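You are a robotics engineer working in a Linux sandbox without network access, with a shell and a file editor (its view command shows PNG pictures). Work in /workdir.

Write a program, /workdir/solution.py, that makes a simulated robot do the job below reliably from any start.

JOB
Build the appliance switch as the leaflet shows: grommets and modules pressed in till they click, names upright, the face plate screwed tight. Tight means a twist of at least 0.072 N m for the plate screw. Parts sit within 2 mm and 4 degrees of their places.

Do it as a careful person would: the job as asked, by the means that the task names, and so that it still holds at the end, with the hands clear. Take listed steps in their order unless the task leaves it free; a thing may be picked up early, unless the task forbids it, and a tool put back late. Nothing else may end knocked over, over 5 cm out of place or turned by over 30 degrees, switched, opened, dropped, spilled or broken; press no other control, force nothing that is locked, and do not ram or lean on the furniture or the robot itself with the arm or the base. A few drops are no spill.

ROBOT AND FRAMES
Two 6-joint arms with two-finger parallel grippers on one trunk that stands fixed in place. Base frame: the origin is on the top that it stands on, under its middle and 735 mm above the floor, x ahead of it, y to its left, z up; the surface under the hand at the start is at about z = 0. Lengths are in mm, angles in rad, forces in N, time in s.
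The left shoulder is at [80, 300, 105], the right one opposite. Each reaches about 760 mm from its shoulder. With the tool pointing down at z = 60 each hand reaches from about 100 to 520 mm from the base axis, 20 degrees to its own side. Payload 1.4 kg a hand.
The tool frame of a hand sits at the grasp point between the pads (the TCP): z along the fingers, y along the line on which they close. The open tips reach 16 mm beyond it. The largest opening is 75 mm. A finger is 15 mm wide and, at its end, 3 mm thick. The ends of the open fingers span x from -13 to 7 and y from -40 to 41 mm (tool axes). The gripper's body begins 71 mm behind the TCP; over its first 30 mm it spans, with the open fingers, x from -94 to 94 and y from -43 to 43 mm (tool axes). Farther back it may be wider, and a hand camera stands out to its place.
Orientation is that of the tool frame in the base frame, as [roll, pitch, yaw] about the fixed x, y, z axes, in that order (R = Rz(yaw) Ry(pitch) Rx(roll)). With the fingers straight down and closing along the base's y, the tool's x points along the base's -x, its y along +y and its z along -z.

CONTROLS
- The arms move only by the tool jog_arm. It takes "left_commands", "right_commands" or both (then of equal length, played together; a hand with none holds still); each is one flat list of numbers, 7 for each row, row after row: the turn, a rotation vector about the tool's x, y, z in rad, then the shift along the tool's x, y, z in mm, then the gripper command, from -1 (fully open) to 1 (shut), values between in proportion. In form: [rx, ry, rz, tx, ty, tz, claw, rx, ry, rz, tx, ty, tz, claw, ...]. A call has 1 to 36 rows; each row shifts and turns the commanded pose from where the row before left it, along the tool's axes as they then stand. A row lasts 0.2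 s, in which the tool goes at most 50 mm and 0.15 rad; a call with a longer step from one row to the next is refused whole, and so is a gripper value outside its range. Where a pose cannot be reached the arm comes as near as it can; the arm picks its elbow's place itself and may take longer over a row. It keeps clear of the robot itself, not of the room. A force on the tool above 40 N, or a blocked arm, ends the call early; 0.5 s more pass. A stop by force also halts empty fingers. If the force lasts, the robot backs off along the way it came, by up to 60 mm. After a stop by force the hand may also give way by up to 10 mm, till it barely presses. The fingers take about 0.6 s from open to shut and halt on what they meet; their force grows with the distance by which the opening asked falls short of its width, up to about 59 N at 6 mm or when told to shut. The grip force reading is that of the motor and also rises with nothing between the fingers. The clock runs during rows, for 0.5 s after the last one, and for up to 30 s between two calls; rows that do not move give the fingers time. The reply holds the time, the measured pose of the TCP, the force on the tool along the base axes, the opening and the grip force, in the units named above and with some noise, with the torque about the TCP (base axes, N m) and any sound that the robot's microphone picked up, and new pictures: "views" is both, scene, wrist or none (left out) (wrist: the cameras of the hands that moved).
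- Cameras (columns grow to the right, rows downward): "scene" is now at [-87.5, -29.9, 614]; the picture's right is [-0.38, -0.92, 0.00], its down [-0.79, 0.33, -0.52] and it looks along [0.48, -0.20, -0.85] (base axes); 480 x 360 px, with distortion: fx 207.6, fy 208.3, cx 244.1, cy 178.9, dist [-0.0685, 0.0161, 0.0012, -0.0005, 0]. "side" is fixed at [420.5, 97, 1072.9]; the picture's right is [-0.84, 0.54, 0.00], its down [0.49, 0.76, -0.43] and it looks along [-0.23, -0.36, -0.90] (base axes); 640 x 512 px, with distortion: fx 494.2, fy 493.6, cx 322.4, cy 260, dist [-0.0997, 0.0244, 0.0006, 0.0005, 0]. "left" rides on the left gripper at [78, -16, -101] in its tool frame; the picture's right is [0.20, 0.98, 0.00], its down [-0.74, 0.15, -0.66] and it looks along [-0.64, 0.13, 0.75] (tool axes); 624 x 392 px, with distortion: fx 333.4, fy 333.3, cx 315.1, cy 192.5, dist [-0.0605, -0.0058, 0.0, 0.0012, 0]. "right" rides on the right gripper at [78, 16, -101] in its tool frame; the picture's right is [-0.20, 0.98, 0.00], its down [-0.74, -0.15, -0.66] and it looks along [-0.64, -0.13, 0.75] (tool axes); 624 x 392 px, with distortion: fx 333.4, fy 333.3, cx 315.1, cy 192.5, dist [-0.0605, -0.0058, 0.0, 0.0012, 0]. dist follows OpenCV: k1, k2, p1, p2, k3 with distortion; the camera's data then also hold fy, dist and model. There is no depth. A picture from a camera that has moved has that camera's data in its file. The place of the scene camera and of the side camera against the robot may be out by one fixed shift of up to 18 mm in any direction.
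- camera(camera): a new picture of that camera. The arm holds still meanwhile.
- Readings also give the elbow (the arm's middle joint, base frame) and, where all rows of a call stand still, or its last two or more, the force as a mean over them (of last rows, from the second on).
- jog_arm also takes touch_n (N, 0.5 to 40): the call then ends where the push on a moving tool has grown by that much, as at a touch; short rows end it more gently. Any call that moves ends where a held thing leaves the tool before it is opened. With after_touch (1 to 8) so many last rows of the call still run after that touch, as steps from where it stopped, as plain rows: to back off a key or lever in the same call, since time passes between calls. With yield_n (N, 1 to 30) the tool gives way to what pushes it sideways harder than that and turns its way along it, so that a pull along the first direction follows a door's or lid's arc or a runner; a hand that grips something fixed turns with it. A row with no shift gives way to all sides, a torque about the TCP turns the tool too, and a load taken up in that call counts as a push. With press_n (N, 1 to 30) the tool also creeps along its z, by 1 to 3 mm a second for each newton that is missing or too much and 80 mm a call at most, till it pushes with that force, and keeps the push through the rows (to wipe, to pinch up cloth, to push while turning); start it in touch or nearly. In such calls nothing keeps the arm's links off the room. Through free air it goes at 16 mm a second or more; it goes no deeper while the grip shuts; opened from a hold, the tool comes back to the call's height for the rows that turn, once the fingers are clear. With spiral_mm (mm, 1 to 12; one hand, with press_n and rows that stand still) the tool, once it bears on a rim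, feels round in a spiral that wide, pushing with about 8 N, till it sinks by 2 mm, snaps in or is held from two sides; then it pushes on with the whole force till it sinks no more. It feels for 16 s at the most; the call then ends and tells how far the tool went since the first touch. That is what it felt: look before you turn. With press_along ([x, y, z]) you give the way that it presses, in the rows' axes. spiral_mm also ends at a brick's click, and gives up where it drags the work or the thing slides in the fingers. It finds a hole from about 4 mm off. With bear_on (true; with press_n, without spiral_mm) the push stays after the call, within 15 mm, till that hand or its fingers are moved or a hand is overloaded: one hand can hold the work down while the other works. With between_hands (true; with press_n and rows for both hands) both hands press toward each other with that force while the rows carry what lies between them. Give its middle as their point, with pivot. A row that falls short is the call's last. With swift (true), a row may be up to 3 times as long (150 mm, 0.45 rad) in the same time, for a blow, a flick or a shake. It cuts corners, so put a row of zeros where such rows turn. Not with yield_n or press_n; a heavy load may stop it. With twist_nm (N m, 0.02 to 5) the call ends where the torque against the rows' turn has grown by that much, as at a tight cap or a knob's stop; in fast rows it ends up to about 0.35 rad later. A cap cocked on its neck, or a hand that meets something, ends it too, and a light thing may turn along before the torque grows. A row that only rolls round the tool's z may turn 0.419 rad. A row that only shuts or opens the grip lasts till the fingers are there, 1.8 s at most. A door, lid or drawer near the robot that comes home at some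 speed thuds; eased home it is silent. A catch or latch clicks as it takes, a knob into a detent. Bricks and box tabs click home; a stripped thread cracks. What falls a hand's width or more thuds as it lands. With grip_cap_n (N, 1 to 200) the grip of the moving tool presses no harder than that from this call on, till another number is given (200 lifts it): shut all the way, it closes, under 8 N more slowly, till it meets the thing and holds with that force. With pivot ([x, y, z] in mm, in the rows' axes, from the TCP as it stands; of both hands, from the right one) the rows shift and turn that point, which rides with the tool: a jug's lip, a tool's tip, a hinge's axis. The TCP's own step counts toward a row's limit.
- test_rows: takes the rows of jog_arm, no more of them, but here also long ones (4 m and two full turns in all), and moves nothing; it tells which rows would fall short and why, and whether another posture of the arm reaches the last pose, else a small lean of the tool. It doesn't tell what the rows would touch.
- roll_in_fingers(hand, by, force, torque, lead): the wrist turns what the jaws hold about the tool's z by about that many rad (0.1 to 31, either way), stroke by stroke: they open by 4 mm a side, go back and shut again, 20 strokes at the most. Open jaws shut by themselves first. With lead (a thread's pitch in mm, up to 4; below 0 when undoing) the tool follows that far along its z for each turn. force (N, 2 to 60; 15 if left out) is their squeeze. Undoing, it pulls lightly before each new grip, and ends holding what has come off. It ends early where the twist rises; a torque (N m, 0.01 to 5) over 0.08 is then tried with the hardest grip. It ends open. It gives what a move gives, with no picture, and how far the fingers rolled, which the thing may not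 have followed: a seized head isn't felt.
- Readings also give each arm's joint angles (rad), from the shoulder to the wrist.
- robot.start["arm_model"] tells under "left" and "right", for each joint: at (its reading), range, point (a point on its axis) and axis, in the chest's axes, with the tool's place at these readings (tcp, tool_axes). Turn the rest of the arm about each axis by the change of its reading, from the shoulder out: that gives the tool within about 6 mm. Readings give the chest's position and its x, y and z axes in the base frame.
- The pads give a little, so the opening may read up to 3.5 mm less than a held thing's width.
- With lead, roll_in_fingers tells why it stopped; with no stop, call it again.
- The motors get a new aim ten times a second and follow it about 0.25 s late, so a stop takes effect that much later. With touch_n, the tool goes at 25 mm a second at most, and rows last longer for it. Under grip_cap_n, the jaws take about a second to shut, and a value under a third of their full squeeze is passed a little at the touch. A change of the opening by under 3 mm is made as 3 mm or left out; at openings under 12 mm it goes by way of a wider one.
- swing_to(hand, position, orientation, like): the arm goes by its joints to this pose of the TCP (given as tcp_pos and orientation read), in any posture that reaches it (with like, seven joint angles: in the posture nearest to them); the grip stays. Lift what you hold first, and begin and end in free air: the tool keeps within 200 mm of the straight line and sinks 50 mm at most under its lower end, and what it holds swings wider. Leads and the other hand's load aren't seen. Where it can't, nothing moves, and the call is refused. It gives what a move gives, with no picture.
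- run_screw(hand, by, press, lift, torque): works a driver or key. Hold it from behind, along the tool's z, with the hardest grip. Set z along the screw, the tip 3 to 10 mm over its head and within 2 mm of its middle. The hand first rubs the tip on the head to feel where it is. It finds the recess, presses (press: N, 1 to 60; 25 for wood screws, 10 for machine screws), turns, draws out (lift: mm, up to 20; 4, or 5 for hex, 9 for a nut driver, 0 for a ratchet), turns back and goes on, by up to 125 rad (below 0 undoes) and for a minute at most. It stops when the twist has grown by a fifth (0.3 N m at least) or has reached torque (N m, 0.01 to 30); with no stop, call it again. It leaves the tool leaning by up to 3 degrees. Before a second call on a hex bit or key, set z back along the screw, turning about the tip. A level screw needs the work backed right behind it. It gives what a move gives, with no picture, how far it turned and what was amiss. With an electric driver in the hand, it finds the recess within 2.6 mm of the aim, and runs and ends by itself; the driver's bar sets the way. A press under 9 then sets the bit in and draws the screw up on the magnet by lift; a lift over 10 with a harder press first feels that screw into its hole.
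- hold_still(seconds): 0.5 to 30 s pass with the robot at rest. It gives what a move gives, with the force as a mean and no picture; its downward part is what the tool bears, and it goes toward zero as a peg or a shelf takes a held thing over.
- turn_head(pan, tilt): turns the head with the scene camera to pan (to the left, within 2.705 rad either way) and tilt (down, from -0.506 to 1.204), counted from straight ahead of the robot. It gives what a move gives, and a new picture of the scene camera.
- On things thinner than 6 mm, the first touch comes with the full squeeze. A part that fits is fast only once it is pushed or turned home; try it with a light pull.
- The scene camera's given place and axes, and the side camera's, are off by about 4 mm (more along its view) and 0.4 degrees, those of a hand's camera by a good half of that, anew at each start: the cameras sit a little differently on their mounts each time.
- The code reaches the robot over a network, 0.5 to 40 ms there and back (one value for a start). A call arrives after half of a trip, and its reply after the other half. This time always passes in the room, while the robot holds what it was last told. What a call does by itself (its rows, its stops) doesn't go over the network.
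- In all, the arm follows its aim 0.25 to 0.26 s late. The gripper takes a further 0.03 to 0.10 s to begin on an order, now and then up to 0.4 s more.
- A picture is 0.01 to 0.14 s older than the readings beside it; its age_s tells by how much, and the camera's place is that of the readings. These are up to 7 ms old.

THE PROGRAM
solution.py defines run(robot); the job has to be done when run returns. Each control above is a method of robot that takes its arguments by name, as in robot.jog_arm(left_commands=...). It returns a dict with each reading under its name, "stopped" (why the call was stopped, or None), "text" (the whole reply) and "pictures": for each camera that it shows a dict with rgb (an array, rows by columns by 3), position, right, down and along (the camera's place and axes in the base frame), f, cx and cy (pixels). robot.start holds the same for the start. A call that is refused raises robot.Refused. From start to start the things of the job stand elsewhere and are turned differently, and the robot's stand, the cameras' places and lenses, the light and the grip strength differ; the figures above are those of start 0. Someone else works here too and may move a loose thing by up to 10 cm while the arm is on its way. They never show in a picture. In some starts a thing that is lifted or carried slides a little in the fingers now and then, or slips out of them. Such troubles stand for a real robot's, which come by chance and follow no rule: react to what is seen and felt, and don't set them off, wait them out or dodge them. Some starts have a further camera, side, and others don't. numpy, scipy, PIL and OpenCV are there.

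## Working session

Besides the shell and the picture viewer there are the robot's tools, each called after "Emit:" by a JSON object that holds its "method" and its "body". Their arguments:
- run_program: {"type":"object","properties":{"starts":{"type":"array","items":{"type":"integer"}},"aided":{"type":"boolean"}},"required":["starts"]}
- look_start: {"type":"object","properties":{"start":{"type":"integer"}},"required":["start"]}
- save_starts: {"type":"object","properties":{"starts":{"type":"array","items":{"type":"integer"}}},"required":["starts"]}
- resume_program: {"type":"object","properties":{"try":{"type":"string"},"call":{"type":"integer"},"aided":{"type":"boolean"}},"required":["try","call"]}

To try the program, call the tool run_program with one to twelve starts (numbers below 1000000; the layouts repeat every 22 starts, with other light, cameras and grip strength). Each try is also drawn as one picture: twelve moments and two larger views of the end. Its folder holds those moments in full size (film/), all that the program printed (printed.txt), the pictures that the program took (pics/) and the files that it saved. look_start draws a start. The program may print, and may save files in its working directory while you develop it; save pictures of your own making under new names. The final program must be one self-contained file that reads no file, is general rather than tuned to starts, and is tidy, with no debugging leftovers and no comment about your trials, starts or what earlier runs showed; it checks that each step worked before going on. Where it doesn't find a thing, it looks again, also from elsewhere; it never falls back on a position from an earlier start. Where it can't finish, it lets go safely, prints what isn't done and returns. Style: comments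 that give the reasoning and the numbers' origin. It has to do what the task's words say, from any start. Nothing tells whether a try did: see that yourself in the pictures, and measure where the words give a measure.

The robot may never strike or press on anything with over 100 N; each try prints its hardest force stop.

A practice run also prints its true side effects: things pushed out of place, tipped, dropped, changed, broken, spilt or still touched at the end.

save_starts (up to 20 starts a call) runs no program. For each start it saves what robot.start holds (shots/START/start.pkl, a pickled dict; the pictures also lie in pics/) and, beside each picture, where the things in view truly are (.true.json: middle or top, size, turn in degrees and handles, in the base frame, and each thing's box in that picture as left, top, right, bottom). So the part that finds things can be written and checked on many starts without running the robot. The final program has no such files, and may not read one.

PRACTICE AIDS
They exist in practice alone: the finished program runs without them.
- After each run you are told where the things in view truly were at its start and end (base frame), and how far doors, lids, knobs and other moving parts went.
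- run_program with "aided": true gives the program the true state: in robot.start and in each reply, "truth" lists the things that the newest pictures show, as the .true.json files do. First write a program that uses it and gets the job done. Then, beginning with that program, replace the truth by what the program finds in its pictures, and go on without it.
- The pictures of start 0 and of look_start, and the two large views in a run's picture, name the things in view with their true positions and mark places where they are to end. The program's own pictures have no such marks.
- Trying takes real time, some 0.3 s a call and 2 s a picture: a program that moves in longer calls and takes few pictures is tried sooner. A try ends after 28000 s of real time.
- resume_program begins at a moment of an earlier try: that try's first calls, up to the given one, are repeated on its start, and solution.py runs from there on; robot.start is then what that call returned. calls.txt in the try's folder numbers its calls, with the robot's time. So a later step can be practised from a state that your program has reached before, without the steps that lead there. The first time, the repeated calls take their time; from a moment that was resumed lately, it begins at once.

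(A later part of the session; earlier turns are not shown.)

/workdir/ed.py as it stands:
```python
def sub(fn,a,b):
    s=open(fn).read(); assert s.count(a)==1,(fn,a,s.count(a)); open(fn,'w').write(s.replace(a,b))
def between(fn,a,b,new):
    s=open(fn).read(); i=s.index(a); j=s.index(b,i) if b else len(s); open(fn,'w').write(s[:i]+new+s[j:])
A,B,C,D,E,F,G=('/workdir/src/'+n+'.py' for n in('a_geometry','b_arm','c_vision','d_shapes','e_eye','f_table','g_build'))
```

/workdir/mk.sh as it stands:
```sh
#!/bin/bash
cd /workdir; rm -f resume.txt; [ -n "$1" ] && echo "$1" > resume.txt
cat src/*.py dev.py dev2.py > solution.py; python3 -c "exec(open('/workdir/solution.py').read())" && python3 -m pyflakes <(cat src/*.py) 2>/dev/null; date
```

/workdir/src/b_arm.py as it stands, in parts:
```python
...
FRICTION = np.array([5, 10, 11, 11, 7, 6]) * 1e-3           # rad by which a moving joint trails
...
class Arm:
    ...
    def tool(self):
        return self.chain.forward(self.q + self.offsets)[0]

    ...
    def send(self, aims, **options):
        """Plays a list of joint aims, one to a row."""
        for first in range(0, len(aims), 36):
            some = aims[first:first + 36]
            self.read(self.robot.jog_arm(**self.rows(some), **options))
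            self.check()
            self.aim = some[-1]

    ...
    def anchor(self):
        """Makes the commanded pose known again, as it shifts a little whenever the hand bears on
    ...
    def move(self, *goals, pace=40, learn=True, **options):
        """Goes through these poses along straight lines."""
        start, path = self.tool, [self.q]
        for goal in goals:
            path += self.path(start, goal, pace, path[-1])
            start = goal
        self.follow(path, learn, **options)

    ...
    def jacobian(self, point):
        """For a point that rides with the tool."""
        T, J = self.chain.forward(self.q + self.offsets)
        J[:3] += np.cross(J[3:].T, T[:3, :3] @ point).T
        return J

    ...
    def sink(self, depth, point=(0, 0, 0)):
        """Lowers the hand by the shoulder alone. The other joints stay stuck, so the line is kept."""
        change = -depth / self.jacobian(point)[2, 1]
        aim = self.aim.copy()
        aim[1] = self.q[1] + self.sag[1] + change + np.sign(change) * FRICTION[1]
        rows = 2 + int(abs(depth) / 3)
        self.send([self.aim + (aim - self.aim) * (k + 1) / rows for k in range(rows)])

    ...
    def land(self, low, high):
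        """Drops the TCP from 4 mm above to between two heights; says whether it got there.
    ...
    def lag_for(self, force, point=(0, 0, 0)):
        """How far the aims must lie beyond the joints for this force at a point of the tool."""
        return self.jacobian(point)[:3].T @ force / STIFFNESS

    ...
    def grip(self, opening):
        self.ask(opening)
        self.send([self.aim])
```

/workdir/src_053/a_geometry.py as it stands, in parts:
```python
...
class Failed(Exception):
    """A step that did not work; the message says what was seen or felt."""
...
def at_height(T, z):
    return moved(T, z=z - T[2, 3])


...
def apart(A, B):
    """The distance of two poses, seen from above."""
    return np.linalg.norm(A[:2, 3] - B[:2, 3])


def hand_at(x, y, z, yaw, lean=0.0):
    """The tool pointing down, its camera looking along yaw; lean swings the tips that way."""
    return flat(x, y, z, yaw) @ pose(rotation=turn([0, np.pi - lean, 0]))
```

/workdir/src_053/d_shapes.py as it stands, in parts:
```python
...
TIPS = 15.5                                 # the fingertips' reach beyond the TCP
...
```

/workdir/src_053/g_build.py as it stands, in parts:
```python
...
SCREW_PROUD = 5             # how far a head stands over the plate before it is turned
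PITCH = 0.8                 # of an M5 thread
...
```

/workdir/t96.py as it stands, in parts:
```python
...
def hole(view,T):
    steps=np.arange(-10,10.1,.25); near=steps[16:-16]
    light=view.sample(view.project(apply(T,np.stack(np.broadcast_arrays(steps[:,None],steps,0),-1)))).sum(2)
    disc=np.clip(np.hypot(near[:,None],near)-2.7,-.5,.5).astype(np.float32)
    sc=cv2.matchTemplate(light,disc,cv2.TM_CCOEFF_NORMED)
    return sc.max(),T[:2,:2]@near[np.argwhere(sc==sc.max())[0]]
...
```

Emit:
{"method": "run_program", "body": {"starts": [118,135,138], "aided": true}}

```text
start 118: the program ran to its end; ended at 885 s after 421 calls; force stops 0; side effects: none; picture: runs/057_start118/film.png
truly, at the start (base frame, mm): grid yoke middle [214.0, -59.0, 22.0], turned -98.0 degrees; grid yoke middle [291.0, -69.0, 22.0], turned -98.0 degrees; face plate middle [417.0, -86.0, 22.0], turned -98.0 degrees; cable grommet middle [408.0, -469.0, 8.0], turned -92.0 degrees; cable grommet middle [408.0, -520.0, 8.0], turned -114.0 degrees; oven switch module middle [342.0, -519.0, 17.0], turned -84.0 degrees; hob switch module middle [252.0, -569.0, 17.0], turned -63.0 degrees; hood switch module middle [353.0, -667.0, 17.0], turned -121.0 degrees; boiling tap switch module middle [159.0, -365.0, 17.0], turned -84.0 degrees; fridge switch module middle [143.0, -602.0, 17.0], turned -75.0 degrees; freezer switch module middle [399.0, -580.0, 17.0], turned -96.0 degrees; dishwasher switch module middle [179.0, -505.0, 17.0], turned -68.0 degrees; wine cooler switch module middle [297.0, -466.0, 17.0], turned -111.0 degrees; plate screw middle [475.0, -546.0, 21.0], turned -72.0 degrees; leg socket middle [356.0, 243.0, 28.0], turned -90.0 degrees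; levelling foot middle [465.0, 243.0, 21.0], turned -90.0 degrees
truly, at the end (base frame, mm): grid yoke middle [214.0, -59.0, 22.0], turned -98.0 degrees; grid yoke middle [291.0, -69.0, 22.0], turned -98.0 degrees; face plate middle [417.0, -86.0, 22.0], turned -98.0 degrees; cable grommet middle [408.0, -469.0, 8.0], turned -92.0 degrees; cable grommet middle [408.0, -520.0, 8.0], turned -114.0 degrees; oven switch module middle [342.0, -519.0, 17.0], turned -84.0 degrees; hob switch module middle [252.0, -569.0, 17.0], turned -63.0 degrees; hood switch module middle [353.0, -667.0, 17.0], turned -121.0 degrees; boiling tap switch module middle [159.0, -365.0, 17.0], turned -84.0 degrees; fridge switch module middle [143.0, -602.0, 17.0], turned -75.0 degrees; freezer switch module middle [399.0, -580.0, 17.0], turned -96.0 degrees; dishwasher switch module middle [179.0, -505.0, 17.0], turned -68.0 degrees; wine cooler switch module middle [297.0, -466.0, 17.0], turned -111.0 degrees; switch back box middle [355.0, -295.0, 31.0], turned -90.0 degrees; leg socket middle [356.0, 243.0, 28.0], turned -90.0 degrees; levelling foot middle [465.0, 243.0, 21.0], turned -90.0 degrees
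18 trials 46 first 1.3 sd 0.8 later 1.1 sd 0.44 lowest [-0.6, -0.2, 0.1, 0.1, 0.1, 0.4] from 3.6 sd 1.7
18 trials 49 first 0.5 sd 0.7 later 1.2 sd 0.68 lowest [-0.9, -0.3, -0.1, 0.0, 0.1, 0.1] from 4.4 sd 1.1

start 135: the program ran to its end; ended at 978 s after 526 calls; force stops 0; side effects: none; picture: runs/057_start135/film.png
truly, at the start (base frame, mm): grid yoke middle [191.0, -59.0, 22.0], turned -93.0 degrees; grid yoke middle [269.0, -62.0, 22.0], turned -93.0 degrees; face plate middle [396.0, -68.0, 22.0], turned -93.0 degrees; cable grommet middle [372.0, -468.0, 8.0], turned -104.0 degrees; cable grommet middle [320.0, -558.0, 8.0], turned -120.0 degrees; oven switch module middle [313.0, -498.0, 17.0], turned -99.0 degrees; hob switch module middle [175.0, -574.0, 17.0], turned -96.0 degrees; hood switch module middle [390.0, -597.0, 17.0], turned -104.0 degrees; boiling tap switch module middle [196.0, -400.0, 17.0], turned -58.0 degrees; fridge switch module middle [254.0, -661.0, 17.0], turned -87.0 degrees; freezer switch module middle [204.0, -453.0, 17.0], turned -106.0 degrees; dishwasher switch module middle [172.0, -513.0, 17.0], turned -125.0 degrees; wine cooler switch module middle [318.0, -447.0, 17.0], turned -78.0 degrees; plate screw middle [445.0, -516.0, 21.0], turned -98.0 degrees; leg socket middle [356.0, 243.0, 28.0], turned -90.0 degrees; levelling foot middle [465.0, 243.0, 21.0], turned -90.0 degrees
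truly, at the end (base frame, mm): grid yoke middle [191.0, -59.0, 22.0], turned -93.0 degrees; grid yoke middle [269.0, -62.0, 22.0], turned -93.0 degrees; face plate middle [396.0, -68.0, 22.0], turned -93.0 degrees; cable grommet middle [372.0, -468.0, 8.0], turned -104.0 degrees; cable grommet middle [320.0, -558.0, 8.0], turned -120.0 degrees; oven switch module middle [313.0, -498.0, 17.0], turned -99.0 degrees; hob switch module middle [175.0, -574.0, 17.0], turned -96.0 degrees; hood switch module middle [390.0, -597.0, 17.0], turned -104.0 degrees; boiling tap switch module middle [196.0, -400.0, 17.0], turned -58.0 degrees; fridge switch module middle [254.0, -661.0, 17.0], turned -87.0 degrees; freezer switch module middle [204.0, -453.0, 17.0], turned -106.0 degrees; dishwasher switch module middle [172.0, -513.0, 17.0], turned -125.0 degrees; wine cooler switch module middle [318.0, -447.0, 17.0], turned -78.0 degrees; switch back box middle [355.0, -295.0, 31.0], turned -90.0 degrees; leg socket middle [356.0, 243.0, 28.0], turned -90.0 degrees; levelling foot middle [465.0, 243.0, 21.0], turned -90.0 degrees
18 trials 62 first 1.2 sd 0.8 later 1.4 sd 0.67 lowest [-0.3, -0.1, 0.1, 0.2, 0.4, 0.4] from 4.2 sd 1.2
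18 trials 71 first 1.0 sd 1.1 later 1.3 sd 0.62 lowest [-0.8, -0.6, -0.3, -0.1, 0.0, 0.0] from 3.9 sd 1.3

start 138: the program ran to its end; ended at 857 s after 382 calls; force stops 0; side effects: none; picture: runs/057_start138/film.png
truly, at the start (base frame, mm): grid yoke middle [171.0, -64.0, 22.0], turned -93.0 degrees; grid yoke middle [249.0, -69.0, 22.0], turned -93.0 degrees; face plate middle [375.0, -76.0, 22.0], turned -93.0 degrees; cable grommet middle [402.0, -461.0, 8.0], turned -79.0 degrees; cable grommet middle [384.0, -511.0, 8.0], turned -84.0 degrees; oven switch module middle [386.0, -557.0, 17.0], turned -97.0 degrees; hob switch module middle [121.0, -514.0, 17.0], turned -119.0 degrees; hood switch module middle [211.0, -569.0, 17.0], turned -60.0 degrees; boiling tap switch module middle [163.0, -352.0, 17.0], turned -59.0 degrees; fridge switch module middle [153.0, -590.0, 17.0], turned -91.0 degrees; freezer switch module middle [319.0, -599.0, 17.0], turned -96.0 degrees; dishwasher switch module middle [304.0, -505.0, 17.0], turned -109.0 degrees; wine cooler switch module middle [327.0, -456.0, 17.0], turned -103.0 degrees; leg socket middle [356.0, 243.0, 28.0], turned -90.0 degrees; levelling foot middle [465.0, 243.0, 21.0], turned -90.0 degrees; socket block middle [310.0, 243.0, 9.0], turned -90.0 degrees
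truly, at the end (base frame, mm): grid yoke middle [171.0, -64.0, 22.0], turned -93.0 degrees; grid yoke middle [249.0, -69.0, 22.0], turned -93.0 degrees; face plate middle [375.0, -76.0, 22.0], turned -93.0 degrees; cable grommet middle [402.0, -461.0, 8.0], turned -79.0 degrees; cable grommet middle [384.0, -511.0, 8.0], turned -84.0 degrees; oven switch module middle [386.0, -557.0, 17.0], turned -97.0 degrees; hob switch module middle [121.0, -514.0, 17.0], turned -119.0 degrees; hood switch module middle [211.0, -569.0, 17.0], turned -60.0 degrees; boiling tap switch module middle [163.0, -352.0, 17.0], turned -59.0 degrees; fridge switch module middle [153.0, -590.0, 17.0], turned -91.0 degrees; freezer switch module middle [319.0, -599.0, 17.0], turned -96.0 degrees; dishwasher switch module middle [304.0, -505.0, 17.0], turned -109.0 degrees; wine cooler switch module middle [327.0, -456.0, 17.0], turned -103.0 degrees; plate screw middle [480.0, -448.0, 21.0], turned -104.0 degrees; plate screw middle [470.0, -486.0, 21.0], turned -104.0 degrees; switch back box middle [355.0, -295.0, 31.0], turned -90.0 degrees
18 trials 52 first 1.1 sd 0.5 later 0.8 sd 0.57 lowest [-0.4, -0.2, -0.0, 0.1, 0.1, 0.1] from 4.0 sd 1.2
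18 trials 39 first 0.8 sd 0.6 later 1.1 sd 0.78 lowest [-0.4, 0.0, 0.1, 0.1, 0.2, 0.2] from 4.6 sd 1.2
```

```bash
cd /workdir; cat > e1.py <<'E'
from ed import *
between(B,'    def land(self','    def lag_for(self, force','''    def land(self, low, high):
        """Drops the TCP from 4 mm above to between two heights; says whether it got there.

        A creeping shoulder sticks and then slips by up to 3 mm. Given one quick step instead, and
        let off while it moves, it stops 1.2 mm short, with a scatter of 0.6 mm. The tries begin
        too high and work downward, so a miss is seldom a deep one.
        """
        shoulder = np.eye(6)[1]
        for goal in high - 1.2 + np.r_[0.5, np.linspace(0, -0.7, 11)]:
            self.anchor()
            aim = self.aim + shoulder * ((goal - self.tool[2, 3]) / self.jacobian((0, 0, 0))[2, 1] - self.sag)
            self.send([aim + shoulder * 1.2 * FRICTION, aim])
            if low < self.tool[2, 3] < high:
                return True
            self.sink(self.tool[2, 3] - goal - 5)
        return False

''')
between(G,'''        def over(yaw, height):''','''            arm.grip(0)
            roll =''','''        touch = step.entry + TIPS                   # the TCP's height with the tips on the plate

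        def over(yaw, height):
            return hand_at(*hole[:2, 3], touch + height, yaw)

        stops, leeway = 0, 0.6
        for _ in range(32):
            if step.turned > 2 * np.pi * turns:
                return True
            proud = SCREW_PROUD - PITCH * step.turned / (2 * np.pi)
            # The pads pop off a head unless they cover 3 of its 4 mm; tips that touch the plate jolt it.
            height = 0.5 if stops else max(proud - 0.9, 0.5)
            if apart(arm.tool, hole) > 7:
                raise Failed("the hand has been pushed off the screw")
            arm.anchor()
            # The hand wanders by millimetres as it rolls back, so it does that high over the plate,
            # and then a little forward, or the wrist's friction would count as twist.
            arm.move(at_height(arm.tool, touch + height + 8), over(first + 0.2, height + 8),
                     over(first, height + 6), over(first, height + 4.5))
            if not arm.land(touch + 0.2, touch + height + leeway):
                leeway += 0.2                       # it may be the plate that keeps the hand up
                continue
''')
E
python3 e1.py; sed -n '/def turn_in/,/twist does not rise/p' src/g_build.py; grep -n "\.level(" src/*.py; sed -n '/def pick_screw/,/def inspect/p' src/g_build.py
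```

```text
    def turn_in(self, turns):
        """Turns a screw by its head, stroke by stroke, until it has made so many turns or is tight."""
        arm, step = self.arm, self.step
        arm.ask(STROKE_OPENING)
        seat = self.eye.box @ step.seat
        first, last = yaw_of(self.eye.box) + 1.3, yaw_of(self.eye.box) - 1.3
        arm.travel(hand_at(*seat[:2, 3], 110, (first + last) / 2))
        hole = self.see_box(self.eye.look(), seat) @ at_height(step.seat, step.entry)

        touch = step.entry + TIPS                   # the TCP's height with the tips on the plate

        def over(yaw, height):
            return hand_at(*hole[:2, 3], touch + height, yaw)

        stops, leeway = 0, 0.6
        for _ in range(32):
            if step.turned > 2 * np.pi * turns:
                return True
            proud = SCREW_PROUD - PITCH * step.turned / (2 * np.pi)
            # The pads pop off a head unless they cover 3 of its 4 mm; tips that touch the plate jolt it.
            height = 0.5 if stops else max(proud - 0.9, 0.5)
            if apart(arm.tool, hole) > 7:
                raise Failed("the hand has been pushed off the screw")
            arm.anchor()
            # The hand wanders by millimetres as it rolls back, so it does that high over the plate,
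            # and then a little forward, or the wrist's friction would count as twist.
            arm.move(at_height(arm.tool, touch + height + 8), over(first + 0.2, height + 8),
                     over(first, height + 6), over(first, height + 4.5))
            if not arm.land(touch + 0.2, touch + height + leeway):
                leeway += 0.2                       # it may be the plate that keeps the hand up
                continue
            arm.grip(0)
            roll = arm.q[5]
            try:
                if not self.grips():
                    raise Failed(f"the fingers shut to {arm.opening} mm, which is no screw's head")
                # A stop may come from the arm's own friction, so it has to come again, and more
                # often if the thread is not yet used up.
                if stops >= (2 if proud < 1 else 5):
                    # A last stroke in which the pads slip leaves all the twist that they can give.
                    arm.move(over(first - 1.2, height), pace=20, learn=False)
                    return True
                arm.move(over(last, height), learn=False, twist_nm=TWIST)
                stops = 0
            except Failed as trouble:
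                if "torque" in str(trouble):
                    stops += 1
                elif "left the tool" not in str(trouble):
                    raise
            finally:
                step.turned += abs(arm.q[5] - roll)
                arm.grip(STROKE_OPENING)
        raise Failed("the twist does not rise")
src/g_build.py:268:            arm.level((thing.pose @ hold)[2, 3])
src/g_build.py:302:        arm.level((block.pose @ slot @ hold)[2, 3], 0.6)
    def pick_screw(self):
        """Takes the next screw by its head. The block's edges show where it stands."""
        arm, table = self.arm, self.table
        block = table.find(BLOCKS)
        block.pose = flat(*block.pose[:3, 3], wrap(yaw_of(block.pose) - yaw_of(table.layout), np.pi)
                          + yaw_of(table.layout))
        screw = Thing(SCREWS, block.pose @ pose((0, self.slots[0], SCREW_FOOT)))
        hold = self.plan_grasp(screw)
        slot = inverse(block.pose) @ screw.pose
        arm.travel(moved(screw.pose @ hold, z=40))
        table.confirm(block, self.eye.look(), 15)
        arm.move(arm.leaned(moved(block.pose @ slot @ hold, z=12)))
        # The finger that comes first tips the screw, and the pads keep it so: the hand is centred.
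        for round_ in range(3):
            table.confirm(block, self.eye.look(), 6)
            before = arm.aim
            arm.settle(block.pose @ slot @ hold, (0, 0, TIPS), 0.5, 9, round_ == 0)
            if arm.aim is before:
                break
        arm.level((block.pose @ slot @ hold)[2, 3], 0.6)
        table.confirm(block, self.eye.look(), 3)
        self.slots.reverse()                        # they take turns, as a screw may also stay behind
        self.shut_on(block.pose @ slot)
        # Should it have to be set down, the table where the modules lay is safer than the block.
        self.step.last, self.step.home = None, flat(*(arm.axis + 240 * heading(-1.2)), 0, np.pi / 2 - 1.2)
        arm.move(arm.leaned(moved(arm.tool, z=12)), pace=6, learn=False)
        arm.move(arm.leaned(moved(arm.tool, z=28)), pace=15, learn=False)
        arm.anchor()
        self.inspect()

    def fit_held(self, view, slide, spread):
        """Fits the part in the fingers. Gives the match and the part's pose in the tool's frame."""
        kind = self.step.kind
        if not self.holds():
            raise Failed(f"the {kind.name} has left the fingers")
        pinch = pose((0, 0, kind.tips + 4))         # it can only swing about the pads
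        fit = Fit(view, Shape((kind.shape, inverse(pinch))), self.part() @ pinch @ from_step(np.array(slide, float)),
                  spread, front=self.table.work())
        return fit.match, inverse(self.arm.tool) @ fit.pose @ inverse(pinch)

    def find_held(self, view):
        """Finds the part in the fingers, where it may have slid or swung. This takes a plain
        background: over the box there are too many edges to mistake for its own."""
        crooked, spread = (0,), [0.5, 1, 1.5, 0.03, 0.015, 0.015]
        if self.step.kind is SCREWS:
            # The pads leave a part no play across them, but a screw's head is too low to be squared.
            crooked, spread = (0, -0.1, 0.1), [0.3, 0.6, 0.6, 0.1, 0.1, 0.01]
            view.show_brass()
        match, held = 0, None
        for slides in ([(0, 0, 0, 0, b, 0) for b in crooked],
                       itertools.product([0], (0, -3, 3), (0, -3, -6), (0, -0.15, 0.15, -0.3, 0.3), crooked, [0])):
            best = max((self.fit_held(view, slide, spread) for slide in slides), key=lambda fit: fit[0])
            if best[0] > match + 0.08:
                match, held = best
            if match > 0.78:
                break
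        if match < 0.66:
            raise Failed(f"the {self.step.kind.name} does not show in the fingers as it was taken")
        self.held = held

    def inspect(self):
```

```bash
cd /workdir; cat > e1.py <<'E'
from ed import *
sub(G,'''at_height(step.seat, step.entry)

        touch =''','''at_height(step.seat, step.entry)
        touch =''')
E
python3 e1.py; ./mk.sh
```

```text
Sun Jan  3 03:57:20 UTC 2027
```

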